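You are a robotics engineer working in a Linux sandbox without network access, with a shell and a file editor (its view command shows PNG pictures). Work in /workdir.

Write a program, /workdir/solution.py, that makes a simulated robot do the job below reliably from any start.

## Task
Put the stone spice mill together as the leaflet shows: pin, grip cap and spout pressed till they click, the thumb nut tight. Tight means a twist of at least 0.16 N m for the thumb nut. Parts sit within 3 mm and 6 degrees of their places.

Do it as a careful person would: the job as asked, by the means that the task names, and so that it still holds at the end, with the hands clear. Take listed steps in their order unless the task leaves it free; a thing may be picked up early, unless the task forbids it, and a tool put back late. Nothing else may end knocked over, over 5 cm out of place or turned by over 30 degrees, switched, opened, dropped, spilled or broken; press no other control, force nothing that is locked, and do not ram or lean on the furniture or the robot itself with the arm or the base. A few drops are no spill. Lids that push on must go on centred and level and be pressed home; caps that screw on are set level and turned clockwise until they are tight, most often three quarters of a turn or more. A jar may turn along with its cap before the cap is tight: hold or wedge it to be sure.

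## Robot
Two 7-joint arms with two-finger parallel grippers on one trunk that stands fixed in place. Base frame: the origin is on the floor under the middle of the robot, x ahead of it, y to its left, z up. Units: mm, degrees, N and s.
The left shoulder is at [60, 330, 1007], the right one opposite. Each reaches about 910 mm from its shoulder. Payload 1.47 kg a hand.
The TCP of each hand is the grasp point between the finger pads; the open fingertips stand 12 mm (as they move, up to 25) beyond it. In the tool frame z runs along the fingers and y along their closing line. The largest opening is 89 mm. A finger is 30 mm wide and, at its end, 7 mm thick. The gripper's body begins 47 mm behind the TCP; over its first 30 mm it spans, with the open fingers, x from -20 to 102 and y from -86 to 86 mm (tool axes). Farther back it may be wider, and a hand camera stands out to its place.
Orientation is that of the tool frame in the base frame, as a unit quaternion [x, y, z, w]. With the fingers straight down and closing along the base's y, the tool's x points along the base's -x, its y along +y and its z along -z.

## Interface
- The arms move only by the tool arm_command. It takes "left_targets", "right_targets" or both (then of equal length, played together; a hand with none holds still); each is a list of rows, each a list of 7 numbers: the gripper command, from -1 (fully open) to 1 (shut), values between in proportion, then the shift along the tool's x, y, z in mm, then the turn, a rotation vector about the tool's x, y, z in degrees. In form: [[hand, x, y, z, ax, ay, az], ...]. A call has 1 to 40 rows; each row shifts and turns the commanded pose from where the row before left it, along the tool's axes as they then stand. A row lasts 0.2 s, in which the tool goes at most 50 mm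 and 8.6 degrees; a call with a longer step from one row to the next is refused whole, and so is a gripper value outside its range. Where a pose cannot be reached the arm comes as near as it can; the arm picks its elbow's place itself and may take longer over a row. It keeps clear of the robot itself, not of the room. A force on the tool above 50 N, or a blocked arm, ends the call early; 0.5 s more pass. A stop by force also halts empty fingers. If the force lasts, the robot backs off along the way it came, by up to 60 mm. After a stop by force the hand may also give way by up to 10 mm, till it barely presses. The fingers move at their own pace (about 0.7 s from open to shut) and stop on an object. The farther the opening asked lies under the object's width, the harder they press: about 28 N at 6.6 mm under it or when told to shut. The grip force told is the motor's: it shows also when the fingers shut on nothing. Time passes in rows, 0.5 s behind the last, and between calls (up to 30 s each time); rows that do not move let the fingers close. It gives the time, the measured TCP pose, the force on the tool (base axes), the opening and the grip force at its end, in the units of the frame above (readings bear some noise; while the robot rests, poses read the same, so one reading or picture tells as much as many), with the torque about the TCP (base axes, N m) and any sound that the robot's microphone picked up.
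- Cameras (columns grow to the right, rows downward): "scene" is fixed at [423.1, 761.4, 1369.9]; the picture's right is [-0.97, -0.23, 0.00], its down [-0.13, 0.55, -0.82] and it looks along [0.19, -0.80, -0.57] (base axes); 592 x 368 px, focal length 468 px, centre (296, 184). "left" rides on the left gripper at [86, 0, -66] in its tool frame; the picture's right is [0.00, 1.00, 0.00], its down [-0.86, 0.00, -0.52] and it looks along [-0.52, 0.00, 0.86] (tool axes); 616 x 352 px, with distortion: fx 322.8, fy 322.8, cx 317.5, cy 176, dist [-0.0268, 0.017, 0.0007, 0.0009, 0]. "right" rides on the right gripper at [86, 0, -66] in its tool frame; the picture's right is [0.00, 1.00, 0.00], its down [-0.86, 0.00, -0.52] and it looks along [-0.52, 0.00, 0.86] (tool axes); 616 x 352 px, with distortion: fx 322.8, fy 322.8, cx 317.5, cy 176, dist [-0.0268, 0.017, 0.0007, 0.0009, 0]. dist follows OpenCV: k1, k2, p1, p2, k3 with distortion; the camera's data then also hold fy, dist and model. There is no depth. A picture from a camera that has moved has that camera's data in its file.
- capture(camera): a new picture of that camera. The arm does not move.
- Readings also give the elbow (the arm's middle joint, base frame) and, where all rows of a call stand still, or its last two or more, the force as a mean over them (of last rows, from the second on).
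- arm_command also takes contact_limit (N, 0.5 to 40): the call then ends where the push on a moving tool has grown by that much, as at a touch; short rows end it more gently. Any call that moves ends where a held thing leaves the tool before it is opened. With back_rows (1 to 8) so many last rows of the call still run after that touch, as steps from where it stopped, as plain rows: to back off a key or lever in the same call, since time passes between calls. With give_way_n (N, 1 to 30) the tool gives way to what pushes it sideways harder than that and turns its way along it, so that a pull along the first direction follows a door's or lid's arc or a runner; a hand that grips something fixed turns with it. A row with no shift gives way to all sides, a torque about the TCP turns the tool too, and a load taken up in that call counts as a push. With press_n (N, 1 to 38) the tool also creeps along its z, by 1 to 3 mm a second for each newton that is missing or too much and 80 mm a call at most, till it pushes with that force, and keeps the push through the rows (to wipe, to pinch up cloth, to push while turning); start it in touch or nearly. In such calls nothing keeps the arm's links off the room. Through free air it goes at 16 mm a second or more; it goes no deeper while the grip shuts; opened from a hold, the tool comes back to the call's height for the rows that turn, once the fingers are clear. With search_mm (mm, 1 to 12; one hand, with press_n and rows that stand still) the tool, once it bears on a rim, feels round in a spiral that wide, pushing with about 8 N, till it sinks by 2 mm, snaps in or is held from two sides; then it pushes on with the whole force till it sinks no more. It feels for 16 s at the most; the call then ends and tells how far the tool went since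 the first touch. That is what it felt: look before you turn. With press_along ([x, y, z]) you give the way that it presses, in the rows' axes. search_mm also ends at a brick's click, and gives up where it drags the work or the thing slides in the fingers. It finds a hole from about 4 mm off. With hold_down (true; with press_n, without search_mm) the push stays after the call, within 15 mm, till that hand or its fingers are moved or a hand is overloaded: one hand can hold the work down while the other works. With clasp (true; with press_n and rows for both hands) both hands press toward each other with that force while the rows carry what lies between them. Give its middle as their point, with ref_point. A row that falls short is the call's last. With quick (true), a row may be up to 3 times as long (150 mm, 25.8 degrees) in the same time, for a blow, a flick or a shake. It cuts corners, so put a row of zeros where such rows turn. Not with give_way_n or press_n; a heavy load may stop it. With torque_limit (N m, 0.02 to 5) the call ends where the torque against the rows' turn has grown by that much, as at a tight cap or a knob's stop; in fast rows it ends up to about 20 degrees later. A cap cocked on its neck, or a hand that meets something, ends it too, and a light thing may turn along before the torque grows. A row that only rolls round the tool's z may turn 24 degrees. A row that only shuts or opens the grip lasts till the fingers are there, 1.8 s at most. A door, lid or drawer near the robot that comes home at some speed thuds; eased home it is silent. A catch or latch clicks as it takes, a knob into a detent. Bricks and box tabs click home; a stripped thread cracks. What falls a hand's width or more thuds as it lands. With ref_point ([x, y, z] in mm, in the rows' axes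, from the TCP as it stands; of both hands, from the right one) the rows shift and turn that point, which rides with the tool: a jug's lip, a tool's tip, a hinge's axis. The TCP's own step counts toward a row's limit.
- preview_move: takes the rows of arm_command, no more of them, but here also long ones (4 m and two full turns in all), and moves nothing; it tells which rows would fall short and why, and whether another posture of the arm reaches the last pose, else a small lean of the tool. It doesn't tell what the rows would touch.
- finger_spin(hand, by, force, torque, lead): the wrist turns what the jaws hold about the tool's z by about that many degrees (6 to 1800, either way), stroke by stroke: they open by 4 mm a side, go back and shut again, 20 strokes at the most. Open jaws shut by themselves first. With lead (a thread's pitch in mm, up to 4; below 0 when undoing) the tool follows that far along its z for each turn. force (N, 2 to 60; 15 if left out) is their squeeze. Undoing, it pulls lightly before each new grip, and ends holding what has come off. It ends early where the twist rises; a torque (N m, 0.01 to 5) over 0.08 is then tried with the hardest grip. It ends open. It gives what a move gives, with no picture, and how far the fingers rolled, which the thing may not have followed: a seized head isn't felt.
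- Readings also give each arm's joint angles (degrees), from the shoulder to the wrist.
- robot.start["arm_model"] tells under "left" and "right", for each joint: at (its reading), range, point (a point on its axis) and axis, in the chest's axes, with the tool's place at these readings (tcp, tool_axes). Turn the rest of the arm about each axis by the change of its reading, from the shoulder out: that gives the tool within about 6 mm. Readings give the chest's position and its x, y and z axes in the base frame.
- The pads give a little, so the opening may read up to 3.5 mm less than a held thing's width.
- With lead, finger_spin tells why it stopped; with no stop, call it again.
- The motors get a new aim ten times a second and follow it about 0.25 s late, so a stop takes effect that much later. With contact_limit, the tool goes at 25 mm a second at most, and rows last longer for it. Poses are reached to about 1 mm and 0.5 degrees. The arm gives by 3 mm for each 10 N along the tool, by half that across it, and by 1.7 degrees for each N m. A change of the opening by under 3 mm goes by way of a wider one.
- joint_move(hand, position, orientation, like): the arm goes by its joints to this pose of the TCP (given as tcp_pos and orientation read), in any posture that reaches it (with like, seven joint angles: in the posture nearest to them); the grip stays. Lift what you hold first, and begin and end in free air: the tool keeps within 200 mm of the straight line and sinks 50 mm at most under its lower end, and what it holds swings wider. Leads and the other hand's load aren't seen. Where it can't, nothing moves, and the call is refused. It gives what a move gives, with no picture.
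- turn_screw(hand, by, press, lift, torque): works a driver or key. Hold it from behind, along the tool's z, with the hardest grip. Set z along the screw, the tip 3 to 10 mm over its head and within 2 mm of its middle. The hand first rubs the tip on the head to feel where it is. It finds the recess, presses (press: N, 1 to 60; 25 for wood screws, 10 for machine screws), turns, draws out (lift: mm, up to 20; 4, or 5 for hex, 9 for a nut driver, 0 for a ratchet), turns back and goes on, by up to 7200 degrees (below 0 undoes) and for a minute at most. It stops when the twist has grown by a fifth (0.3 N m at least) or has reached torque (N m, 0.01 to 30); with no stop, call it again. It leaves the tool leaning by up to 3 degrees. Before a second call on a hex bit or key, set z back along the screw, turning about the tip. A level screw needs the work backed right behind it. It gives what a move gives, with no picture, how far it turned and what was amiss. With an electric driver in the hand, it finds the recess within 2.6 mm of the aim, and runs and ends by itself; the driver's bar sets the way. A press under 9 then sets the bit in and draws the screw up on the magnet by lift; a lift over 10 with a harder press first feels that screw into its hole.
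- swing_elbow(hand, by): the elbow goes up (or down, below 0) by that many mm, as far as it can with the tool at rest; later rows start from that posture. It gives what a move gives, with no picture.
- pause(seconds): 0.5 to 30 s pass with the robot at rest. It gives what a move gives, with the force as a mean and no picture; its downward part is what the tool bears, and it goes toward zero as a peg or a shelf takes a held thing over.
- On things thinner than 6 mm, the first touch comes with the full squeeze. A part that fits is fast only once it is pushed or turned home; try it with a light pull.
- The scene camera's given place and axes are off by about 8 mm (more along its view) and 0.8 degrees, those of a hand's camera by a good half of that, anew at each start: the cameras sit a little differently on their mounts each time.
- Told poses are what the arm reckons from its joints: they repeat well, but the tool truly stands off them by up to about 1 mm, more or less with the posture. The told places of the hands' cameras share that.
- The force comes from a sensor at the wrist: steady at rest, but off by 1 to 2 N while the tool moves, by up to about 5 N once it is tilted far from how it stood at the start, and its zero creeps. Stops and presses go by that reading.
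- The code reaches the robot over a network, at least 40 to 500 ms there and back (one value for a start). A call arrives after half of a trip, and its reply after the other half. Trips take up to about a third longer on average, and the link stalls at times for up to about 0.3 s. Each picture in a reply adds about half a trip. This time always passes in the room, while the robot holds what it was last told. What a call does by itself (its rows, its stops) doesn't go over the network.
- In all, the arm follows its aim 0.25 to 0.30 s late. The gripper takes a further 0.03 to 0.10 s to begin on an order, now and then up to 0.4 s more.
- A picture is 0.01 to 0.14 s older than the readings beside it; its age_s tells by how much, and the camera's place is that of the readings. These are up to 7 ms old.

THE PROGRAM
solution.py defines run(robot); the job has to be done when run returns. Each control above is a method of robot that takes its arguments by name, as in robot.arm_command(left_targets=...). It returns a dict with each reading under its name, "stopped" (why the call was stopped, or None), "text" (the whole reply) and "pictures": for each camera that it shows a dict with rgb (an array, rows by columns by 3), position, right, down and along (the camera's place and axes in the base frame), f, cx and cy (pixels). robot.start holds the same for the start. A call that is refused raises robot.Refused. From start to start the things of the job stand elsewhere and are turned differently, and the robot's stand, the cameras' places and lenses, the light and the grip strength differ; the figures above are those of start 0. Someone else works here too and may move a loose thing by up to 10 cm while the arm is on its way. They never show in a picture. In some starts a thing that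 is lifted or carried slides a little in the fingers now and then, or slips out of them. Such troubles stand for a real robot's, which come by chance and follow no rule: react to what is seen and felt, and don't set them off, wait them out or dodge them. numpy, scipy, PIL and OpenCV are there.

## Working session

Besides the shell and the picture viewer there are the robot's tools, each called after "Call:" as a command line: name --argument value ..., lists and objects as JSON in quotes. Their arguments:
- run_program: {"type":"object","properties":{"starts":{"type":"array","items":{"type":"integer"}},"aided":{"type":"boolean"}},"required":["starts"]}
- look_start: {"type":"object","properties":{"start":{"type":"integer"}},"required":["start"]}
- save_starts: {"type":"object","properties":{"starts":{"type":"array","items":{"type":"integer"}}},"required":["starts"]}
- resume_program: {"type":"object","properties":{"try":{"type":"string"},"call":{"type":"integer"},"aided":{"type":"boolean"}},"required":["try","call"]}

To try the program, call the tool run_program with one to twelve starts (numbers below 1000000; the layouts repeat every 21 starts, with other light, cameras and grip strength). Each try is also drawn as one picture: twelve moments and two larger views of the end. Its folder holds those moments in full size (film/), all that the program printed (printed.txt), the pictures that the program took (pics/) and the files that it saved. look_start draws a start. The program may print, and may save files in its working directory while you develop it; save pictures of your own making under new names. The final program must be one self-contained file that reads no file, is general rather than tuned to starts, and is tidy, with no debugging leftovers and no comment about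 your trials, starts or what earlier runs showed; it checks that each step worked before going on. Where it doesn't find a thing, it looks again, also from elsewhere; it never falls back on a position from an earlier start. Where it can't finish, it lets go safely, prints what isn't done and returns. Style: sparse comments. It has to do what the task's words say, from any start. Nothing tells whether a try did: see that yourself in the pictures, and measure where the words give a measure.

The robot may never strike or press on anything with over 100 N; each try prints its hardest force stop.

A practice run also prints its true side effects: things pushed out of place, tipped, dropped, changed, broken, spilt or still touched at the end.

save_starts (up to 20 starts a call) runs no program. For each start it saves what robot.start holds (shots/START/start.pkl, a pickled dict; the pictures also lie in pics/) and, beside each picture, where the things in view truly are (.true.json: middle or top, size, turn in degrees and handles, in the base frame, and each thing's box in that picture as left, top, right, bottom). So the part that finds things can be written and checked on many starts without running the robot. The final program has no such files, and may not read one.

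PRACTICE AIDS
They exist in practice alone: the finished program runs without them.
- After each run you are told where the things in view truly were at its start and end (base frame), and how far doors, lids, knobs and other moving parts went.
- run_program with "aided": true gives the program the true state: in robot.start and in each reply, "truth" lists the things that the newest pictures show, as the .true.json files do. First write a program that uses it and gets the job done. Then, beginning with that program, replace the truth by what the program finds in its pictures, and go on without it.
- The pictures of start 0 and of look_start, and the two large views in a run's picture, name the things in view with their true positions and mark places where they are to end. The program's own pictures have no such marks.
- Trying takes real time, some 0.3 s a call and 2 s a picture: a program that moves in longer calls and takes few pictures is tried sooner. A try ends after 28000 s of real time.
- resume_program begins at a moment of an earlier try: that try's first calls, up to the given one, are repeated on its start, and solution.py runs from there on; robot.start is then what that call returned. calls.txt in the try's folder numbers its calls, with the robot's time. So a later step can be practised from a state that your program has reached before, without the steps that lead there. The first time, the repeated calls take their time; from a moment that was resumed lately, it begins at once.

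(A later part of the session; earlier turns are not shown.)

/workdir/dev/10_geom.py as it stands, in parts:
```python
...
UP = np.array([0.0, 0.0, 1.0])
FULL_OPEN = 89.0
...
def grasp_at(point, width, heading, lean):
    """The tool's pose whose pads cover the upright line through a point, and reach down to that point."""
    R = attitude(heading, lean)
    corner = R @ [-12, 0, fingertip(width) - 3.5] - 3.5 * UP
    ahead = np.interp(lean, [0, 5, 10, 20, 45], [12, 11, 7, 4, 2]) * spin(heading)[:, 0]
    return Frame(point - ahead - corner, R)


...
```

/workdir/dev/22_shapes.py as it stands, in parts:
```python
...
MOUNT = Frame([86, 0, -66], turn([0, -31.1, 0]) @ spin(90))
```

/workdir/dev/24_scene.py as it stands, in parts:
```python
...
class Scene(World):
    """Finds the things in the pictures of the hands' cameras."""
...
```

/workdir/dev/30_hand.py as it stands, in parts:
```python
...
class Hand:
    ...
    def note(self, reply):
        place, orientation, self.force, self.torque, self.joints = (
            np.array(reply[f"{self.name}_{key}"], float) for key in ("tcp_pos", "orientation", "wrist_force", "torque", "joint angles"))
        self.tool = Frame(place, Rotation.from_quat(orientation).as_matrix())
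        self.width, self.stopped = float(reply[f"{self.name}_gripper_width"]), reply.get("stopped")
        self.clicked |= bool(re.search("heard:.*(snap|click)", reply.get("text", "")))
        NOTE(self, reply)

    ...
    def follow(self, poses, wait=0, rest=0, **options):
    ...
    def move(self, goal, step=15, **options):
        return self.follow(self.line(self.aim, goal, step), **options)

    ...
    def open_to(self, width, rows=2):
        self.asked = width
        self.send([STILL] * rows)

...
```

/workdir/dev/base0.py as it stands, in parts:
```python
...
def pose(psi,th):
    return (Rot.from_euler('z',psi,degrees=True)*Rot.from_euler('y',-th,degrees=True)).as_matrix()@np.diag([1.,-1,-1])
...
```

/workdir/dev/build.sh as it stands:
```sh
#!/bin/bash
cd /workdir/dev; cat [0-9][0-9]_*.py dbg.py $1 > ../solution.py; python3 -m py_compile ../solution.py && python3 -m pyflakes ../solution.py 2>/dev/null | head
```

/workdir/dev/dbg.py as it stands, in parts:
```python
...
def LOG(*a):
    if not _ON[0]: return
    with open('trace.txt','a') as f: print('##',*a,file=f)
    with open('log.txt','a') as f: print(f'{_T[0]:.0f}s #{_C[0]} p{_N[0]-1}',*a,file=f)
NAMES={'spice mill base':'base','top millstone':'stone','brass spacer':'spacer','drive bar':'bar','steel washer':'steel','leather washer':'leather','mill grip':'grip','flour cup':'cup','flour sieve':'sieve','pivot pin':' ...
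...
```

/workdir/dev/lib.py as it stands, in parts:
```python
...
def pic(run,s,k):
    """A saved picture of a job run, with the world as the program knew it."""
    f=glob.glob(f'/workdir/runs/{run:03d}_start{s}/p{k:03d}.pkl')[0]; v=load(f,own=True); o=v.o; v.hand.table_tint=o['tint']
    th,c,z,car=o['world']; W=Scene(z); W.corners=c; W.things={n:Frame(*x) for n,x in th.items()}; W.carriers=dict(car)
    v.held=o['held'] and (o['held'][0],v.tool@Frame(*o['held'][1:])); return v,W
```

```bash
cd /workdir/runs/012_start5; ls | head -30; cat log.txt | cut -c1-200 | sed -n 15,140p
```

```text
calls.txt
film
film.png
log.txt
p000.pkl
p001.pkl
p002.pkl
p003.pkl
p004.pkl
p005.pkl
p006.pkl
p007.pkl
p008.pkl
p009.pkl
p010.pkl
p011.pkl
p012.pkl
p013.pkl
p014.pkl
p015.pkl
p016.pkl
p017.pkl
p018.pkl
p019.pkl
p020.pkl
p021.pkl
p022.pkl
p023.pkl
p024.pkl
p025.pkl
48s #22 p9 plan pin 4.0 (('right', 0, 28, 0), 6) None
80s #24 p10  pick pin [1.3 0.  0. ] 0.0 0.55 true[-0.1 -0.   0.9]
86s #26 p10  shut 9.7 [0.4 1.2 0.1] [ 0.5 -0.5  0.1]
94s #29 p11  held pin [ 0.  -0.  -2.4] 0.11 true[-0.8 -0.4  1.3]
96s #31 p12  held pin [0.  0.  0.3] 0.2 true[-0.7 -0.2  2.7]
96s #31 p12  mill [-0.5 -0.4  0.3] 0.0 0.69
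100s #32 p12  down pin [ 0.9  1.1 17.9] [ 0.2 -1.2 -0.2] False
103s #33 p12  felt [ 0.1  0.3 -2.6] [ 1.2 -0.5  0.2] True
106s #35 p13  mill [ 0.1  0.2 -0.2] 0.0 0.68
106s #35 p13  placed pin [-0.   0.  -2.6] 0.48 true[ 0.3 -0.4  0.7]
106s #35 p13 plan spacer 5.4 (('left', 0, 21, 0), -6) None
117s #38 p14  pick spacer [ 0.2 -0.5  0. ] 0.0 0.66 true[-1.   0.3  0.9]
122s #40 p14  shut 18.4 [ 0.6 -1.5  0.8] [0.4 0.5 0.1]
128s #43 p15  held spacer [-0.  -0.   0.7] 0.27 true[-1.3 -0.3  0.9]
128s #43 p15  mill [0.8 0.1 0.5] 0.1 0.68
135s #44 p15  down spacer [ 0.1 -1.  -0.6] [0.8 1.4 0.2] False
138s #46 p16  mill [-0.5 -0.  -0. ] -0.0 0.69
138s #46 p16  placed spacer [-0.  -0.1 -2.6] 0.72 true[-0.  -0.5  0.3]
138s #46 p16 plan stone 2.0 (('left', 0, 14, 0), -72) None
144s #48 p17  pick stone [-0.4 -0.3  0. ] -1.2 0.49 true[-0.3 -0.4  0.9] yaw1.6
151s #50 p17  shut 8.0 [ 0.6 -1.1  0.2] [1.  0.1 0.1]
157s #53 p18  held stone [-0.1  0.  -2.9] 0.21 true[-0.6 -0.  -0. ] yaw1.5 tilt1
157s #53 p18  mill [-0.3 -0.7  0.2] -0.2 0.63
164s #54 p18  down stone [-0.3 -1.3 -0.8] [ 0.5  0.3 -5.4] False
164s #55 p19  mill [ 0.   0.3 -0.4] 0.0 0.64
164s #55 p19  centre [ 1.48 -1.76  0.  ] 0.2 0.46 [-1.9 -0.1  0.5]
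167s #57 p20  mill [ 0.2 -0.   0.1] -0.0 0.61
167s #57 p20  centre [ 2.26 -0.78 -0.  ] 1.1 0.44 [-0.5 -1.8 -0.9]
170s #59 p21  mill [-0.1  0.2 -0.1] 0.1 0.62
170s #59 p21  centre [-1.95  1.53  0.  ] 0.7 0.44 [1.1 2.2 0. ]
173s #61 p22  mill [ 0.3 -0.1  0.1] -0.0 0.63
173s #61 p22  centre [ 0.28  0.18 -0.  ] 0.7 0.44 [ 0.1  0.  -0.4]
177s #63 p23  mill [-0.1 -0.2  0.5] 0.1 0.69
177s #63 p23  placed stone [ 0.1 -0.1 -0.9] 0.55 true[-0.2  0.4 -0.4] yaw1.6
177s #63 p23 plan bar 8.1 (('left', 1, 7, 270), 66) None
185s #65 p24  pick bar [-0.1 -0.5  0. ] 0.2 0.73 true[-0.3 -0.2  0.9] yaw0.4
189s #67 p24  shut 60.0 [-0.4  0.1  0.4] [ 0.2  0.1 -0.4]
196s #70 p25  held bar [-0.   0.  -0.5] 0.74 true[0.9 0.3 0.5] yaw-0.3
196s #70 p25  mill [ 0.1  0.7 -0.3] -0.1 0.69
196s #70 p25  on stone [ 0.4 -0.7  0. ] 0.9 0.23 [  1.    0.6 104.3]
201s #71 p25  down bar [ 0.2 -0.3 22.2] [-0.4  0.5  0. ] False
206s #72 p25  felt [-0.3  0.4  6.8] [-1.1 -0.2 -0.6] False
210s #73 p25  felt [-0.4  0.2  0.7] [-3.5  0.7  3.3] False
213s #75 p26  mill [ 0.  -0.3  0.1] -0.1 0.72
213s #75 p26  placed bar [-0.  -0.   1.3] 0.65 true[-1.1 -0.3  0.2] yaw0.8
213s #75 p26 plan steel 13.2 (('right', 0, 42, 0), -70) None
225s #78 p27  pick steel [-0.6  0.3  0. ] 0.0 0.6 true[ 0.5 -0.4  0.9]
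230s #80 p27  shut 24.3 [-1.   1.9 -0.5] [0.5 1.  0.9]
239s #83 p28  held steel [ 0.   0.1 -7.8] 0.31 true[0.1 0.3 0.4] tilt1
241s #85 p29  held steel [ 0.  -0.   5.2] 0.25 true[0.  0.2 8.5] tilt1
243s #87 p30  held steel [-0.   0.   0.3] 0.28 true[ 0.1 -0.1  2. ] tilt1
243s #87 p30  mill [-0.9  0.5 -0.3] 0.1 0.55
248s #88 p30  down steel [-0.3  1.   1.4] [ 1.3 -1.3  0.5] False
251s #90 p31  mill [0.6 0.1 0.3] 0.1 0.55
251s #90 p31  placed steel [0.2 0.  1.5] 0.7 true[ 0.3 -0.9  0.2]
251s #90 p31 plan nut 1.0 (('left', 0, 14, 0), 4) None
266s #95 p32  pick nut [-0.3 -0.1  0. ] 0.0 0.58 true[ 0.3 -0.8  0.9]
271s #97 p32  shut 27.9 [-0.2 -0.2  0.3] [0.3 0.6 0.1]
278s #100 p33  held nut [-0.  -0.   0.3] 0.51 true[ 0.  -0.4  1.3] tilt1
278s #100 p33  mill [ 0.2 -0.3 -0.2] -0.1 0.71
282s #101 p33  down nut [ 0.4 -0.1  2.9] [-0.6  0.6 -0.8] False
288s #102 p33  felt [-0.9  0.1 -0.4] [ 1.3  0.  -0.3] False
291s #104 p34  mill [ 0.1 -0.2  0.3] -0.1 0.72
291s #104 p34  placed nut [-0.  -0.   0.7] 0.49 true[-0.  -0.4  0.1]
291s #104 p34 strokes left 6 50 -50
296s #106 p35  mill [-0.1  0.2 -0.2] 0.1 0.67
303s #108 p35  stroke 100 False 27.9 [ 2.6 -2.3  0. ] [-0.05 -0.05  0.01]
310s #110 p35  stroke 200 False 27.6 [ 3.9 -3.3  0.2] [-0.07  0.03  0.03]
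318s #112 p35  stroke 300 False 27.2 [ 2.2 -1.3  0.2] [-0.13 -0.08  0.03]
323s #114 p35  stroke 308 True 27.9 [-0.3  0.4  0.4] [-0.03  0.02 -0.01]
329s #115 p35  tighten False 23.6 27.9 [ 0.2 -0.2 -0.1] [-0.04  0.01  0.01]
335s #116 p35  tighten False 23.6 27.9 [0.2 0.3 0. ] [-0.06  0.02  0.02]
341s #117 p35  tighten False 23.6 27.9 [-2.1  1.8  0.4] [-0.07  0.01  0.02]
348s #119 p35  stroke 407 False 26.8 [-1.4  2.6 -0.1] [0.02 0.   0.03]
356s #121 p35  stroke 507 False 27.9 [ 0.3  0.1 -0.3] [-0.05  0.   -0.02]
364s #123 p35  stroke 606 False 27.9 [ 0.1 -0.1 -0.1] [-0.05  0.04  0.  ]
371s #125 p35  stroke 706 False 27.2 [ 2.7 -2.2  0.1] [-0.07  0.01 -0.01]
379s #127 p35  stroke 806 False 27.6 [ 3.2 -1.2 -0.2] [-0.12 -0.04  0.02]
386s #129 p35  stroke 905 False 27.9 [ 2.6 -2.3  0. ] [-0.14 -0.02  0.02]
393s #131 p35  stroke 1004 False 27.2 [ 3.  -2.1  0. ] [-0.07 -0.14  0.02]
400s #133 p35  stroke 1105 False 27.6 [ 0.1 -1.   3.5] [-0.06  0.08  0.02]
407s #135 p35  stroke 1205 False 27.9 [ 1.6 -3.5 -0.1] [-0.07 -0.1   0.03]
414s #137 p35  stroke 1305 False 27.2 [ 5.8 -5.1  0.2] [-0.2  -0.02  0.02]
422s #139 p35  stroke 1406 False 27.2 [ 2.  -3.2  0.1] [-0.16 -0.02  0.01]
431s #141 p35  stroke 1506 False 27.6 [ 3.6 -2.2  1.3] [-0.05 -0.06  0.02]
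439s #143 p35  stroke 1606 False 27.9 [ 2.6 -3.   0.1] [-0.1  -0.05  0.02]
446s #145 p35  stroke 1706 False 27.2 [ 3.8 -5.3  0. ] [-0.11 -0.15  0.01]
454s #147 p35  stroke 1807 False 27.6 [ 3.2 -4.4  0.2] [-0.06 -0.03  0.02]
462s #149 p35  stroke 1907 False 27.9 [ 3.9 -1.9  1. ] [-0.04 -0.13  0.01]
470s #151 p35  stroke 2007 False 27.2 [ 1.6 -2.5  0. ] [-0.07 -0.06  0.02]
477s #153 p35  stroke 2107 False 27.6 [ 4.2 -4.7  0. ] [-0.12 -0.03  0.02]
485s #155 p35  stroke 2207 False 27.9 [-0.2 -0.4  2.3] [-0.05  0.09  0.01]
490s #157 p35  stroke 2208 True 27.2 [-0.2  0.4 -0.1] [ 0.02  0.02 -0.01]
498s #158 p35  tighten False 23.9 27.2 [ 0.5 -0.1 -0.3] [0.   0.02 0.02]
506s #159 p35  tighten False 23.7 27.2 [ 0.1 -0.3 -0.3] [0.   0.01 0.03]
512s #160 p35  tighten False 23.6 27.2 [ 0.4 -0.1  0.1] [-0.01  0.01  0.02]
517s #162 p35  stroke 2222 True 27.2 [ 0.2 -0.2  0.2] [-0.03  0.04 -0.01]
526s #163 p35  tighten False 23.9 27.2 [ 0.2 -0.1 -0.1] [0.   0.03 0.02]
533s #164 p35  tighten False 23.8 27.2 [ 0.2  0.1 -0.1] [-0.03  0.03  0.02]
542s #165 p35  tighten False 23.5 27.2 [-0.9  1.9 -0.2] [0.06 0.06 0.02]
546s #167 p35  stroke 2223 True 27.6 [-0.9  0.9  0. ] [ 0.01  0.03 -0.02]
555s #168 p35  tighten False 23.9 27.6 [-0.3  0.2 -0.2] [0.   0.01 0.02]
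556s #169 p35  tighten True 1.2 27.6 [-0.4  0.2 -0.2] [ 0.01  0.01 -0.02]
564s #170 p35  tighten False 23.9 27.6 [-1.9  1.6  0. ] [0.03 0.01 0.04]
569s #172 p35  stroke 2224 True 27.9 [-1.   0.4  0. ] [ 0.03  0.07 -0.03]
577s #173 p35  tighten False 23.8 27.9 [ 0.  -0.3 -0.2] [0.   0.02 0.02]
585s #174 p35  tighten False 23.4 27.9 [-1.8  1.5  0. ] [0.01 0.03 0.03]
592s #175 p35  tighten True 12.3 27.9 [0.2 0.8 0. ] [ 0.01  0.05 -0.01]
594s #177 p36  mill [-0.1  0.3 -0. ] -0.1 0.7
594s #177 p36  placed nut [ 0.  -0.   0.8] 0.58 true[-0.8 -0.9  0.7]
594s #177 p36 plan leather 8.4 (('right', 0, 28, 0), 50) None
605s #180 p37  pick leather [-0.4  0.4  0. ] 0.0 0.62 true[-0.7 -1.2  0.9]
610s #182 p37  shut 25.3 [1.1 1.9 1.7] [ 0.7 -0.5  0. ]
618s #185 p38  held leather [-0.   0.   3.6] 0.44 true[-2.6 -0.7  1. ]
620s #187 p39  held leather [-0.  0. -0.] 0.43 true[-1.9 -0.3 -2. ]
620s #187 p39  mill [-0.5 -0.3 -0.2] 0.2 0.73
620s #187 p39  on stone [-0.4 -0.6  0. ] 1.0 0.28 [  0.8  -0.3 104.3]
626s #188 p39  down leather [ 1.6 -0.5  0.1] [ 0.9 -0.2  0.4] False
630s #190 p40  mill [0.2 0.4 0.1] -0.0 0.76
630s #190 p40  placed leather [ 0.  -0.  -4.1] 0.54 true[ 0.2 -0.7 -0.3]
630s #190 p40 plan grip 1.0 (('left', 0, 14, 0), 4) None
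640s #193 p41  pick grip [-0.9 -0.2  0. ] 0.0 0.64 true[-0.3 -0.3  0.9]
646s #195 p41  shut 21.3 [-1.3 -0.6 -1. ] [ 0.4 -0.1 -0.4]
653s #198 p42  held grip [ 0.  -0.   0.1] 0.4 true[-0.2 -0.4  1.3]
653s #198 p42  mill [ 0.2 -0.5  0.2] -0.0 0.7
653s #198 p42  on stone [-1.  0.  0.] -0.1 0.55 [  0.2  -0.9 104.3]
```

View /workdir/start0/pics/000_scene.png

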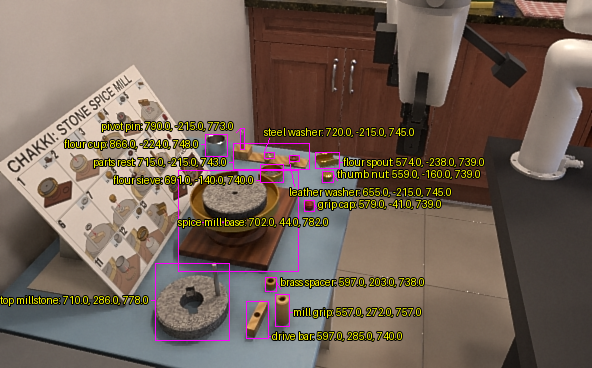

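```bash
cd /workdir/runs/012_start5; grep -E "^#(15[3-9]|16[0-9]|17[0-6]) " trace.txt | cut -c1-420; cat printed.txt | tail -20; ls /workdir/runs; ls /workdir/runs/012_start5 | grep -v pkl
```

```text
#153 477.2 l n16 {'torque_limit': 0.15} p[713.6  97.1 913.6] hd-50 ln6 miss2.1 F[ 4.2 -4.7  0. ] T[-0.12 -0.03  0.02] w27.6 g13.1 q[3, 48, 28, 62, -19, 69, -22] []
#154 480.6 l n10 {'quick': True} p[713.3  99.5 914.2] hd50 ln6 miss3.2 F[ 0.1 -0.2 -0.1] T[0.03 0.01 0.  ] w35.9 g0.0 q[18, 50, 6, 53, -11, 76, 75] []
#155 484.9 l n16 {'torque_limit': 0.15} p[713.4  97.6 912.9] hd-50 ln6 miss1.1 F[-0.2 -0.4  2.3] T[-0.05  0.09  0.01] w27.9 g14.5 q[3, 48, 28, 61, -19, 70, -22] []
#156 488.1 l n10 {'quick': True} p[713.7  97.5 912.2] hd51 ln6 miss0.7 F[ 0.  -0.3  0. ] T[ 0.04 -0.01  0.  ] w36.5 g0.0 q[18, 50, 6, 52, -10, 76, 75] []
#157 490.0 l n16 {'torque_limit': 0.15} p[713.8  97.8 912.3] hd49 ln6 miss99.3 F[-0.2  0.4 -0.1] T[ 0.02  0.02 -0.01] w27.2 g13.9 q[18, 50, 6, 52, -10, 76, 74] ['stopped in row 5 (left hand): the torque grew by the amount asked; the commanded pose is now the measured one']
#158 498.3 l n26 {'torque_limit': 0.22} p[713.8  97.8 912.4] hd26 ln6 miss0.3 F[ 0.5 -0.1 -0.3] T[0.   0.02 0.02] w27.2 g27.6 q[15, 47, 10, 58, -12, 71, 51] []
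#159 505.9 l n26 {'torque_limit': 0.22} p[713.8  97.6 912.4] hd2 ln6 miss0.6 F[ 0.1 -0.3 -0.3] T[0.   0.01 0.03] w27.2 g27.1 q[12, 46, 15, 62, -14, 68, 28] []
#160 512.3 l n26 {'torque_limit': 0.22} p[713.8  97.4 912.4] hd-22 ln6 miss0.6 F[ 0.4 -0.1  0.1] T[-0.01  0.01  0.02] w27.2 g26.6 q[8, 46, 20, 63, -15, 68, 5] []
#161 515.0 l n8 {'quick': True} p[713.2  96.5 912.3] hd51 ln6 miss1.2 F[-0.2 -0.1  0. ] T[ 0.01 -0.04  0.01] w35.5 g0.0 q[20, 50, 4, 52, -9, 76, 75] []
#162 517.2 l n16 {'torque_limit': 0.15} p[713.1  97.4 912.6] hd36 ln6 miss86.8 F[ 0.2 -0.2  0.2] T[-0.03  0.04 -0.01] w27.2 g15.0 q[18, 48, 6, 57, -10, 72, 61] ['stopped in row 6 (left hand): the torque grew by the amount asked; the commanded pose is now the measured one']
#163 525.5 l n26 {'torque_limit': 0.22} p[713.   97.5 912.6] hd13 ln6 miss0.5 F[ 0.2 -0.1 -0.1] T[0.   0.03 0.02] w27.2 g27.3 q[14, 46, 11, 62, -12, 69, 38] []
#164 532.7 l n26 {'torque_limit': 0.22} p[713.   97.7 912.6] hd-11 ln6 miss0.4 F[ 0.2  0.1 -0.1] T[-0.03  0.03  0.02] w27.2 g26.9 q[11, 45, 16, 63, -13, 67, 15] []
#165 541.5 l n26 {'torque_limit': 0.22} p[713.2  97.7 912.6] hd-35 ln6 miss0.9 F[-0.9  1.9 -0.2] T[0.06 0.06 0.02] w27.2 g27.3 q[7, 46, 20, 63, -14, 67, -9] []
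#166 544.5 l n9 {'quick': True} p[713.8  96.6 912.3] hd51 ln6 miss1.0 F[0.2 0.1 0.1] T[-0.02  0.02  0.  ] w36.5 g0.1 q[21, 50, 2, 52, -7, 76, 74] []
#167 546.4 l n16 {'torque_limit': 0.15} p[713.   96.6 912.6] hd49 ln6 miss100.3 F[-0.9  0.9  0. ] T[ 0.01  0.03 -0.02] w27.6 g13.7 q[21, 50, 2, 52, -7, 76, 73] ['stopped in row 5 (left hand): the torque grew by the amount asked; the commanded pose is now the measured one']
#168 554.6 l n26 {'torque_limit': 0.22} p[712.8  96.9 912.7] hd25 ln6 miss0.3 F[-0.3  0.2 -0.2] T[0.   0.01 0.02] w27.6 g27.0 q[18, 47, 6, 58, -9, 71, 50] []
#169 556.5 l n26 {'torque_limit': 0.22} p[712.8  96.9 912.7] hd24 ln6 miss23.3 F[-0.4  0.2 -0.2] T[ 0.01  0.01 -0.02] w27.6 g27.8 q[18, 47, 6, 58, -10, 71, 49] ['stopped in row 5 (left hand): the torque grew by the amount asked; the commanded pose is now the measured one']
#170 564.5 l n26 {'torque_limit': 0.22} p[712.5  97.1 912.8] hd0 ln6 miss0.5 F[-1.9  1.6  0. ] T[0.03 0.01 0.04] w27.6 g26.5 q[14, 46, 11, 61, -11, 69, 25] []
#171 567.0 l n7 {'quick': True} p[714.1  96.7 913. ] hd50 ln6 miss1.2 F[ 0.2 -0.1 -0.2] T[0.01 0.03 0.  ] w35.5 g0.1 q[21, 50, 1, 53, -6, 75, 74] []
#172 568.9 l n16 {'torque_limit': 0.15} p[713.3  97.1 912.8] hd49 ln6 miss99.9 F[-1.   0.4  0. ] T[ 0.03  0.07 -0.03] w27.9 g16.6 q[21, 50, 1, 53, -6, 75, 72] ['stopped in row 5 (left hand): the torque grew by the amount asked; the commanded pose is now the measured one']
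#173 576.9 l n26 {'torque_limit': 0.22} p[713.1  97.3 912.8] hd25 ln6 miss0.3 F[ 0.  -0.3 -0.2] T[0.   0.02 0.02] w27.9 g27.4 q[18, 47, 5, 59, -8, 71, 50] []
#174 584.9 l n26 {'torque_limit': 0.22} p[713.2  97.4 912.8] hd2 ln6 miss0.9 F[-1.8  1.5  0. ] T[0.01 0.03 0.03] w27.9 g27.0 q[15, 45, 10, 62, -10, 68, 27] []
#175 591.8 l n26 {'torque_limit': 0.22} p[713.2  97.5 912.9] hd-10 ln6 miss11.9 F[0.2 0.8 0. ] T[ 0.01  0.05 -0.01] w27.9 g26.7 q[13, 45, 12, 62, -11, 68, 14] ['stopped in row 17 (left hand): the torque grew by the amount asked; the commanded pose is now the measured one']
#176 594.2 l n7 {} p[713.2  97.7 947.8] hd-10 ln6 miss0.2 F[ 0.2  0.2 -0.1] T[-0.04  0.01 -0.01] w35.9 g0.0 q[13, 45, 12, 57, -10, 73, 14] []
flour cup: the flour cup slipped out of the fingers
flour cup: the flour cup is not in sight
flour cup: the flour cup is not in sight
flour cup: the flour cup is not in sight
flour cup: the flour cup is not in sight
flour cup: the flour cup is not in sight
flour cup: the flour cup is not in sight
flour cup: the flour cup is not in sight
Stopped: the flour cup could not be fitted.
Not done: flour cup, flour sieve, flour spout.
002_start1
004_start0
005_start0
006_start0
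007_start0
008_start0
009_start0
009_start11
009_start12
010_start0
010_start11
010_start12
010_start5
011_start0
011_start1
011_start10
011_start12
011_start13
011_start15
011_start19
011_start3
011_start4
011_start5
011_start8
011_start9
012_start0
012_start19
012_start5
012_start9
calls.txt
film
film.png
log.txt
pics
printed.txt
solution.py
trace.txt
```

```bash
cd /workdir/runs; grep -l -i "spin" */*.txt | head -20; for f in $(grep -l "finger_spin" */calls.txt); do echo $f; grep finger_spin $f | head -12 | cut -c1-250; done
```

```text
010_start11/calls.txt
010_start11/log.txt
010_start11/trace.txt
010_start11/calls.txt
30 118.6 s finger_spin
32 179.0 s finger_spin
34 211.9 s finger_spin
```

```bash
cd /workdir/runs/010_start11; grep -i -n -B1 -A1 "spin" trace.txt | cut -c1-700; cat log.txt | cut -c1-300 | tail -20; grep -E "^#(1[01][0-9]) " ../012_start5/trace.txt | cut -c1-330 | sed -n 7,20p
```

```text
35-## in [([703.0, -73.0, 892.0], [882.0, 901.0], -149.0, 0)]
36:## spin 118.6 [700.6 -72.7 911.7] -150.35711596949233 [ 0.01 -0.02  0.  ] [([703.0, -73.0, 888.0], [879.0, 898.0], -136.0, 0)] ['fingers rolled: 1070.0', 'strokes: 7']
37:## spin 179.0 [700.7 -71.8 909.3] -150.73429675579595 [-0.01  0.01 -0.01] [([703.0, -73.0, 885.0], [876.0, 895.0], 44.0, 0)] ['fingers rolled: 900.0', 'strokes: 6']
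38:## spin 211.9 [700.6 -72.1 908.8] -1.3485773037832276 [ 0.03 -0.03  0.  ] [([703.0, -73.0, 884.0], [875.0, 894.0], -167.0, 0)] ['fingers rolled: 195.0', 'strokes: 4', 'stopped: the twist at the wrist rose to the torque asked for']
pin pick 10.1 0.0 15 [([806.0, -364.0, 773.0], [735.0, 810.0], 169.0, 0)]
shut 9.6 [0.  0.9 0.1] [ 0.  -0.1  0.2]
lifted 9.6 [ 0.   0.  -0.2] [ 0.01 -0.01  0.  ] [([807.0, -365.0, 803.0], [765.0, 840.0], 169.0, 0)] [ 806.8 -364.2  764.7] []
place 9.1 20.0 [([703.0, -74.0, 890.0], [852.0, 928.0], -171.0, 0)] [703.  -73.1 851.8] [([702.0, -108.0, 782.0], [730.0, 834.0], -92.0, 0)]
down [-0.1  0.9 19.1] [0.  0.  0.1] ['stopped in row 6 (right hand): the force on the tool changed by as much as was asked; the ']
search [-0.   0.6 -0.3] [0.3 0.1 1.1] ['the right tool went since the first touch: [0.0, 0.2, -0.8]', 'heard: snap', 'stopped in row 5 (right hand): it sank and bears again, or is held from two sides; the com']
in [([703.0, -73.0, 850.0], [812.0, 888.0], -171.0, 0)]
done [([703.0, -73.0, 850.0], [812.0, 888.0], -171.0, 0)] []
nut pick 8.9 0.0 6 [([704.0, -277.0, 739.0], [730.0, 749.0], -175.0, 0)]
shut 27.6 [-0.4 -0.6 -0.3] [-0.1 -0.4  0.5]
lifted 27.6 [-0.2 -0.3 -0.5] [ 0.03 -0.04  0.01] [([705.0, -278.0, 770.0], [760.0, 780.0], -174.0, 0)] [ 704.1 -276.6  760.5] []
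place 12.1 20.0 [([704.0, -74.0, 914.0], [904.0, 923.0], -150.0, 1)] [703.4 -72.3 904.1] [([702.0, -108.0, 782.0], [730.0, 834.0], -92.0, 0)]
down [-1.1  1.7  7.9] [-0.6  1.8  0.7] ['stopped in row 6 (right hand): the force on the tool changed by as much as was asked; the ']
press 3 [-0.9  1.7  7.9] [-2.3  2.7  3. ] []
in [([703.0, -73.0, 892.0], [882.0, 901.0], -149.0, 0)]
spin 118.6 [700.6 -72.7 911.7] -150.35711596949233 [ 0.01 -0.02  0.  ] [([703.0, -73.0, 888.0], [879.0, 898.0], -136.0, 0)] ['fingers rolled: 1070.0', 'strokes: 7']
spin 179.0 [700.7 -71.8 909.3] -150.73429675579595 [-0.01  0.01 -0.01] [([703.0, -73.0, 885.0], [876.0, 895.0], 44.0, 0)] ['fingers rolled: 900.0', 'strokes: 6']
spin 211.9 [700.6 -72.1 908.8] -1.3485773037832276 [ 0.03 -0.03  0.  ] [([703.0, -73.0, 884.0], [875.0, 894.0], -167.0, 0)] ['fingers rolled: 195.0', 'strokes: 4', 'stopped: the twist at the wrist rose to the torque asked for']
#109 305.7 l n9 {'quick': True} p[712.8  98.  913.4] hd51 ln6 miss2.0 F[-0.2  0.  -0.2] T[ 0.   -0.03  0.  ] w35.1 g0.1 q[12, 52, 19, 51, -21, 78, 79] []
#110 310.1 l n16 {'torque_limit': 0.15} p[713.2  97.8 913. ] hd-49 ln6 miss1.1 F[ 3.9 -3.3  0.2] T[-0.07  0.03  0.03] w27.6 g13.7 q[-2, 51, 39, 60, -28, 72, -18] []
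#111 313.4 l n9 {'quick': True} p[712.5  98.9 913.3] hd51 ln6 miss2.5 F[-0.1  0.3  0.1] T[-0.06  0.   -0.01] w35.9 g0.1 q[14, 51, 16, 52, -19, 77, 78] []
#112 317.8 l n16 {'torque_limit': 0.15} p[712.9  98.4 913.3] hd-49 ln6 miss1.7 F[ 2.2 -1.3  0.2] T[-0.13 -0.08  0.03] w27.2 g13.4 q[-1, 50, 37, 60, -26, 72, -19] []
#113 320.6 l n9 {'quick': True} p[712.2  99.  913.6] hd51 ln6 miss3.0 F[0.  0.1 0. ] T[-0.01  0.01  0.  ] w35.5 g0.0 q[13, 51, 17, 52, -19, 78, 78] []
#114 322.9 l n16 {'torque_limit': 0.15} p[713.7  97.3 914.4] hd42 ln6 miss94.1 F[-0.3  0.4  0.4] T[-0.03  0.02 -0.01] w27.9 g16.7 q[12, 50, 18, 54, -20, 75, 71] ['stopped in row 6 (left hand): the torque grew by the amount asked; the commanded pose is now the measured one']
#115 329.0 l n26 {'torque_limit': 0.22} p[713.5  97.4 914.3] hd19 ln6 miss0.6 F[ 0.2 -0.2 -0.1] T[-0.04  0.01  0.01] w27.9 g27.0 q[9, 48, 22, 60, -21, 71, 48] []
#116 335.0 l n26 {'torque_limit': 0.22} p[713.5  97.5 914.3] hd-5 ln6 miss0.5 F[0.2 0.3 0. ] T[-0.06  0.02  0.02] w27.9 g27.7 q[5, 47, 26, 63, -22, 69, 25] []
#117 341.1 l n26 {'torque_limit': 0.22} p[713.7  97.4 914.2] hd-29 ln6 miss0.8 F[-2.1  1.8  0.4] T[-0.07  0.01  0.02] w27.9 g27.8 q[2, 48, 31, 63, -23, 69, 1] []
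#118 343.7 l n8 {'quick': True} p[713.3  96.  911.7] hd51 ln6 miss2.2 F[0.3 0.  0.2] T[-0.02  0.04  0.01] w35.9 g0.2 q[14, 51, 15, 52, -18, 77, 79] []
#119 348.0 l n16 {'torque_limit': 0.15} p[713.2  98.1 911.8] hd-49 ln6 miss1.0 F[-1.4  2.6 -0.1] T[0.02 0.   0.03] w26.8 g12.9 q[-1, 50, 36, 61, -26, 71, -19] []
```

```bash
cd /workdir/dev; cat exh.py | head -60; cat ex3.py; cat off.py | head -40
```

```text
MOUNT=Frame([86,0,-66],Rotation.from_matrix(np.array([[0,1,0],[-0.8563,0,-0.5165],[-0.5165,0,0.8563]]).T).as_matrix())
def pic(h,tag):
    o=h.robot.capture(camera=h.name); SAVE(h,o,tag); return o
def best(h,name,at,lean,S,w,lift,heads,dz=0):
    out=[]
    for hd in heads:
        t=grasp_at(name,at,hd,lean)+dz*UP
        if abs(h.bearing(t))>120 or max(h.stretch(t),h.stretch(t+lift*UP))>ARM_SPAN: continue
        g=min(h.gap(t+k*UP,S,w) for k in (0,lift/2,lift))
        out.append((min(g,5)-abs(h.bearing(t))*.01,g,hd,t))
    return max(out,key=lambda o:o[0])

A=np.arange(0,360,10.)
ax=lambda f:[f.yaw,f.yaw+180]
def ex(h): return [l[:90] for l in h.reply['text'].split('\n') if not l.startswith(('time_s','left','right','chest'))]
def setup(robot):
    W=World(730); W.things=from_truth(robot.start['truth'])
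    if 'rest' not in W.things: W.things['rest']=W.things['pin']@Frame([75,0,-5])
    W.things['leaflet']=Frame(W.things['base'].p+[226,20,0],spin(-90))
    H={n:Hand(robot,n,W) for n in ('left','right')}
    for h in H.values(): h.park()
    return W,H['left'],H['right']
def pick(h,name,lean,heads=None,touch=False,height=None):
    W=h.world; w=HOLDS[name][0]; S=W.solids(skip=[name])
    _,g,hd,t=best(h,name,W.things[name],lean,S,w+12,35,A if heads is None else heads(W.things[name]))
    h.order=1-2*(w+14)/89; h.travel(t+(SOLIDS[name][-1][5]-HOLDS[name][3]+20)*UP)
    o=pic(h,name+'_pre'); tr=from_truth(o['truth']); W.things[name]=at=tr.get(name,W.things[name]); W.things['base']=tr.get('base',W.things['base'])
    t=grasp_at(name,at,hd,lean,height); LOG(name,'pick',round(g,1),hd,lean,TRUE(o,name))
    h.follow([t+(h.aim.p[2]-t.p[2])*UP]+h.line(t+(h.aim.p[2]-t.p[2])*UP,t+(5 if touch else 0)*UP,15))
    if touch:
        st=h.follow([t+(5-k*1.0)*UP for k in range(1,9)],contact_limit=3); LOG('touch',bool(st),(h.tool.p-t.p).round(1),h.force)
        h.move(h.tool+0.4*UP)
    h.open_to(0,4); h.part,h.hold=name,h.tool.inverse@at; del W.things[name]; LOG('shut',h.width,(h.tool.p-t.p).round(1),h.force)
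    h.move(h.aim+30*UP,step=6,rest=2); o=pic(h,name+'_lift'); LOG('lifted',h.width,h.force,h.torque,TRUE(o,name),(h.tool@h.hold).p.round(1),ex(h))
    return hd
def place(h,name,lean,up,heads=None,drop=0,press=(),release=True,on='base',seat=None):
    W=h.world; w=HOLDS[name][0]
    seat=seat or SEATS[name]; goal=W.things[on]@Frame(seat); S=W.solids()
    _,g,hd2,t=best(h,name,goal,lean,S,w+6,up-drop,A if heads is None else heads(goal),drop)
    h.travel(t+(up-drop+5)*UP); o=pic(h,name+'_over')
    W.things[on]=from_truth(o['truth']).get(on,W.things[on]); goal=W.things[on]@Frame(seat)
    t=grasp_at(name,goal,hd2,lean)+drop*UP; t=t+(goal.p-(t@h.hold).p)*[1,1,0]
    LOG('place',round(g,1),hd2,TRUE(o,name),(h.tool@h.hold).p.round(1),TRUE(o,'base'))
    h.move(t+(up-drop)*UP); f0=h.force
    st=h.move(t+(0 if drop else -3)*UP,step=4,contact_limit=5)
    LOG('down',((h.tool@h.hold).p-goal.p).round(1),h.force-f0,ex(h))
    dn=(h.tool.R.T@-UP).tolist()
    if st and h.tool.p[2]-t.p[2]>4 and name!='nut':
        h.send(h.still(5),press_n=8,search_mm=3,press_along=dn); LOG('search',((h.tool@h.hold).p-goal.p).round(1),h.force-f0,ex(h))
    for n in press:
        if 'snap' in h.reply['text']: break
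        h.send(h.still(6),press_n=n,press_along=dn); LOG('press',n,((h.tool@h.hold).p-goal.p).round(1),h.force-f0,ex(h))
    o=pic(h,name+'_in'); LOG('in',TRUE(o,name))
    if release:
        h.open_to(w+8); h.part=None; W.things[name]=goal
        h.move(h.aim+(up+15)*UP,rest=2); o=pic(h,name+'_done'); LOG('done',TRUE(o,name),ex(h))
def cam_pose(h,target,heading,lean,dist,off=0):
    R=attitude(heading,lean); C=R@MOUNT.R
    return Frame(np.asarray(target,float)-dist*C[:,2]+off*C[:,1]-R@MOUNT.p,R)
def run(robot):
    W=World(730); H=[Hand(robot,n,W) for n in ('left','right')]
    T=from_truth(robot.start['truth'])
    for h in H:
        for k,(x,y) in enumerate(((400,200),(600,220),(780,180))):
            t=Frame([x,h.side*y,1050],attitude(0,31)); h.move(t,step=40,rest=3); o=pic(h,f'{h.name}_survey{k}'); T.update(from_truth(o['truth']))
            if k==1:
                for w in (45,8):
                    h.open_to(w,6); pic(h,f'{h.name}_fing{w}')
                h.order=-1
        h.move(Frame([350,h.side*400,1050],attitude(0,10)),step=40)
    W.things=T
    if 'leaflet' not in T: T['leaflet']=Frame(T['base'].p+[226,20,0],spin(-90))
    for h in H:
        k=0
        for db,lean,dist in ((0,31,330),(-50,35,230),(-25,12,220),(0,40,200),(25,12,220),(50,35,230),(0,25,180)):
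            b=T['base']; c=b@[0,0,104]
            t=cam_pose(h,c,h.radial(c)+db,lean,dist,20)
            if h.stretch(t)>ARM_SPAN or h.gap(t,W.solids(),89)<5: LOG('skip',h.name,db,lean); continue
            try: h.travel(t)
            except Trouble as e: LOG(e); continue
            o=pic(h,f'{h.name}_mill{k}'); k+=1; T.update(from_truth(o['truth']))
        b=T['base']; c=b@[105,0,40]
        for db in (-25,25):
            t=cam_pose(h,c,b.yaw+180+db,22,200,0)
            if h.stretch(t)>ARM_SPAN or abs(h.bearing(t))>120 or h.gap(t,W.solids(),89)<5: continue
            try: h.travel(t)
            except Trouble as e: LOG(e); continue
            pic(h,f'{h.name}_ring')
        h.park()
    h=H[1]
    for flip in (180,0):
        try:
            goal=T['base']@Frame(SEATS['spout'])
            best(h,'spout',T['spout'],15,W.solids(skip=['spout']),50,35,[T['spout'].yaw+flip])
            if best(h,'spout',goal,15,W.solids(),44,25,[goal.yaw+flip])[1]<0: continue
        except ValueError: continue
        pick(h,'spout',15,lambda f:[f.yaw+flip])
        if h.width>30: place(h,'spout',15,25,lambda f:[f.yaw+flip],press=(6,10,15))
        break
import pickle,glob,numpy as np,cv2,sys
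from scipy.spatial.transform import Rotation as Rot
from scipy.optimize import least_squares
np.set_printoptions(precision=2,suppress=True,linewidth=160)
CAMP=np.array([86,0,-66.]); CAMR=Rot.from_matrix(np.array([[0,1,0],[-0.8563,0,-0.5165],[-0.5165,0,0.8563]]).T).as_matrix()
CAL={'left':([0.04,-0.04,-0.33],[-3.64,-5.18,-4.52]),'right':([0.44,0.15,-0.36],[-1.13,-4.14,14.47])}
class V:
    def __init__(s,f):
        o=pickle.load(open(glob.glob(f)[0],'rb')); n=list(o['pictures'])[0]; P=o['pictures'][n]; s.n=n; s.o=o
        s.K=np.array([[P['f'],0,P['cx']],[0,P['fy'],P['cy']],[0,0,1]]); s.D=np.array(P['dist']); s.rgb=P['rgb'] if 'rgb' in P else cv2.imdecode(P['png'],1)
        if 'last' in o:
            l=o['last'];R=Rot.from_quat(l[n+'_orientation']).as_matrix(); C,p=R@CAMR,l[n+'_tcp_pos']+R@CAMP
        else:
            C=Rot.from_matrix(np.stack([P['right'],P['down'],P['along']],1)).as_matrix()@Rot.from_rotvec([0,0,0.0025]).as_matrix(); p=P['position']+([1.1,1.2,0] if n=='left' else np.array([-.4,.2,0]))
        s.C=C@Rot.from_rotvec(np.radians(CAL[n][0])).as_matrix(); s.p=p+C@CAL[n][1]
    def proj(s,X):
        X=np.asarray(X,float); c=(X.reshape(-1,3)-s.p)@s.C; x=c[:,:2]/c[:,2:]; r2=(x**2).sum(1,keepdims=True); k1,k2,p1,p2,_=s.D
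        d=x*(1+k1*r2+k2*r2**2)+np.c_[2*p1*x[:,0]*x[:,1]+p2*(r2[:,0]+2*x[:,0]**2),p1*(r2[:,0]+2*x[:,1]**2)+2*p2*x[:,0]*x[:,1]]
        return (d*[s.K[0,0],s.K[1,1]]+s.K[:2,2]).reshape(X.shape[:-1]+(2,))
    def warp(s,o,ex,ey,half,sc,grid=10):
        hx,hy=half if hasattr(half,'__len__') else (half,half)
        a=np.arange(-hx*sc,hx*sc)/sc; b=np.arange(-hy*sc,hy*sc)/sc
        X=np.asarray(o,float)+a[None,:,None]*np.array(ex,float)-b[:,None,None]*np.array(ey,float)
        uv=s.proj(X).astype(np.float32); im=cv2.remap(s.rgb,uv[...,0],uv[...,1],cv2.INTER_CUBIC)[...,::-1].copy()
        im=(255*(im/255.)**.7).astype(np.uint8)
        for k in range(-200,201,grid):
            for l in range(-200,201,grid):
                cv2.drawMarker(im,(int((k+hx)*sc),int((l+hy)*sc)),(0,255,0) if k or l else (0,0,255),cv2.MARKER_CROSS,5 if k and l else 9,1)
        return im
    def top(s,c,half,sc,yaw=-90,grid=10):
        a=np.radians(yaw); return s.warp(c,[np.cos(a),np.sin(a),0],[-np.sin(a),np.cos(a),0],half,sc,grid)
    def side(s,c,half,sc,grid=10):
        d=np.asarray(c,float)-s.p; d[2]=0; d/=np.linalg.norm(d); return s.warp(c,[d[1],-d[0],0],[0,0,1],half,sc,grid)
def show(ims,cols,f='/tmp/m.png'):
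    h=max(i.shape[0] for i in ims); w=max(i.shape[1] for i in ims)
    ims=[cv2.copyMakeBorder(i,0,h-i.shape[0],0,w-i.shape[1],0) for i in ims]
    while len(ims)%cols: ims.append(ims[0]*0)
    cv2.imwrite(f,np.vstack([np.hstack(ims[i:i+cols]) for i in range(0,len(ims),cols)]))
```

```bash
cd /workdir/dev; export OMP_NUM_THREADS=1; python3 -c "
from lib import *
v,W=pic(12,5,35); b=W.things['base']; print(b.p,b.yaw); v,W=pic(12,5,36); b=W.things['base']; print(b.p,b.yaw); print([t for t in v.o['truth'] if 'nut' in t['name'] or 'pin' in t['name']])
"; sed -n 150,154p ../runs/012_start5/calls.txt
cat > ex4.py <<'E'

def bare(robot,name,W):
    h=Hand.__new__(Hand); h.robot,h.name,h.world=robot,name,W; h.side=1 if name=='left' else -1; h.shoulder=np.array([60,330*h.side,1007.])
    h.asked,h.parked,h.clicked=FULL_OPEN,False,False; h.part=h.hold=h.span=h.table_tint=None; h.mount=MOUNT; h.note(robot.start); h.aim=h.tool; return h
def TRUE(h,*names):
    o=h.robot.capture(camera=h.name); _C[0]+=1
    return [(t['name'][:9],t['centre'],t['yaw']) for t in o['truth'] if NAMES.get(t['name']) in names]
def run(robot):
    W=Scene(730); h=bare(robot,'left',W); h.asked=36
    point=np.array(POINT); pose=lambda hd,s=0: grasp_at(point-s*UP,27,hd,6)
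    LOG('begin',h.tool.p,pose(50).p,TRUE(h,'nut','pin','bar'))
    h.asked=22.5; h.follow([pose(a) for a in np.linspace(50,-50,14)],wait=3); LOG('stroke',TRUE(h,'nut','pin','bar'))
    limit=0.06
    for k in range(3):
        h.asked=36; h.follow([pose(a) for a in np.linspace(h.tool.heading,50,7)],wait=2,rest=1,quick=True)
        h.open_to(0,4); LOG('shut',h.width,h.torque,TRUE(h,'nut'))
        for i in range(16):
            a0=h.tool.heading
            if a0<-45: break
            st=h.follow([pose(a0-a) for a in (2.5,5,7.5,10)],torque_limit=limit)
            LOG(k,'limit',round(limit,2),st,'turned',round(a0-h.tool.heading,1),'hd',round(h.tool.heading,1),h.width,h.torque,TRUE(h,'nut','pin','bar'),re.findall('heard.*',h.reply['text']))
            if st: limit=min(limit+0.04,0.7)
    h.asked=36; h.move(h.aim+35*UP,wait=2,rest=2)
E
```

```text
[714.02  97.38 729.95] -88.70668078689887
[713.9   97.56 729.79] -88.63493895866813
[{'name': 'pivot pin', 'centre': [713.0, 97.0, 850.0], 'size': [10.0, 10.0, 76.0], 'yaw': -130.0, 'tilt': 0, 'foot_top_z': [812.0, 888.0]}, {'name': 'thumb nut', 'centre': [713.0, 97.0, 884.0], 'size': [28.0, 28.0, 19.0], 'yaw': 23.0, 'tilt': 0, 'foot_top_z': [875.0, 894.0]}]
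150 465.6 s arm_command
151 469.8 s arm_command
152 473.0 s arm_command
153 477.2 s arm_command
154 480.6 s arm_command
```

```bash
cd /workdir/dev; sed -i 's/POINT/[713.7,97.3,886.95]/' ex4.py; python3 -c "
from lib import *
print(grasp_at(np.array([713.7,97.3,886.95]),27,50,6).p)"; ./build.sh ex4.py
```

```text
[713.4   96.94 912.64]
```

Call:
resume_program --try "012_start5" --call 152 --aided true

```text
start 5: the program ran to its end; ended at 583 s after 89 calls; force stops 0; side effects: none; picture: runs/013_start5/film.png
truly, at the start (base frame, mm): spice mill base middle [714.0, 62.0, 782.0], turned -89.0 degrees; top millstone middle [757.0, 280.0, 778.0], turned -77.0 degrees; brass spacer middle [551.0, 249.0, 738.0], turned -170.0 degrees; drive bar middle [553.0, 137.0, 740.0], turned -45.0 degrees; steel washer middle [743.0, -217.0, 745.0], turned -89.0 degrees; leather washer middle [678.0, -219.0, 745.0], turned -89.0 degrees; mill grip middle [606.0, 291.0, 757.0], turned 33.0 degrees; flour cup middle [786.0, -128.0, 748.0], turned -123.0 degrees; flour sieve middle [680.0, -121.0, 740.0], turned 53.0 degrees; pivot pin middle [813.0, -215.0, 773.0], turned -179.0 degrees; thumb nut middle [544.0, 1.0, 739.0], turned -26.0 degrees; grip cap middle [537.0, 304.0, 739.0], turned -24.0 degrees; flour spout middle [547.0, -75.0, 739.0], turned -12.0 degrees; kulfi stick middle [556.0, 464.0, 798.0], turned -90.0 degrees; kulfi stick middle [556.0, 500.0, 798.0], turned -90.0 degrees; parts rest middle [738.0, -217.0, 743.0], turned -179.0 degrees
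truly, at the end (base frame, mm): spice mill base middle [714.0, 62.0, 782.0], turned -89.0 degrees; top millstone middle [713.0, 97.0, 882.0], turned -89.0 degrees; brass spacer middle [713.0, 97.0, 842.0], turned -170.0 degrees; drive bar middle [713.0, 97.0, 860.0], turned -89.0 degrees; steel washer middle [714.0, 98.0, 872.0], turned 66.0 degrees; leather washer middle [677.0, -219.0, 745.0], turned -88.0 degrees; mill grip middle [606.0, 291.0, 757.0], turned 33.0 degrees; flour cup middle [786.0, -128.0, 748.0], turned -123.0 degrees; flour sieve middle [680.0, -121.0, 740.0], turned 53.0 degrees; thumb nut middle [713.0, 97.0, 884.0], turned 61.0 degrees; grip cap middle [537.0, 304.0, 739.0], turned -24.0 degrees; flour spout middle [547.0, -75.0, 739.0], turned -12.0 degrees; spice mill leaflet middle [944.0, 57.0, 863.0], turned -90.0 degrees; parts rest middle [737.0, -217.0, 743.0], turned -178.0 degrees; green mould lid middle [747.0, 475.0, 739.0], turned 180.0 degrees; green mould lid middle [665.0, 475.0, 739.0], turned 180.0 degrees
```

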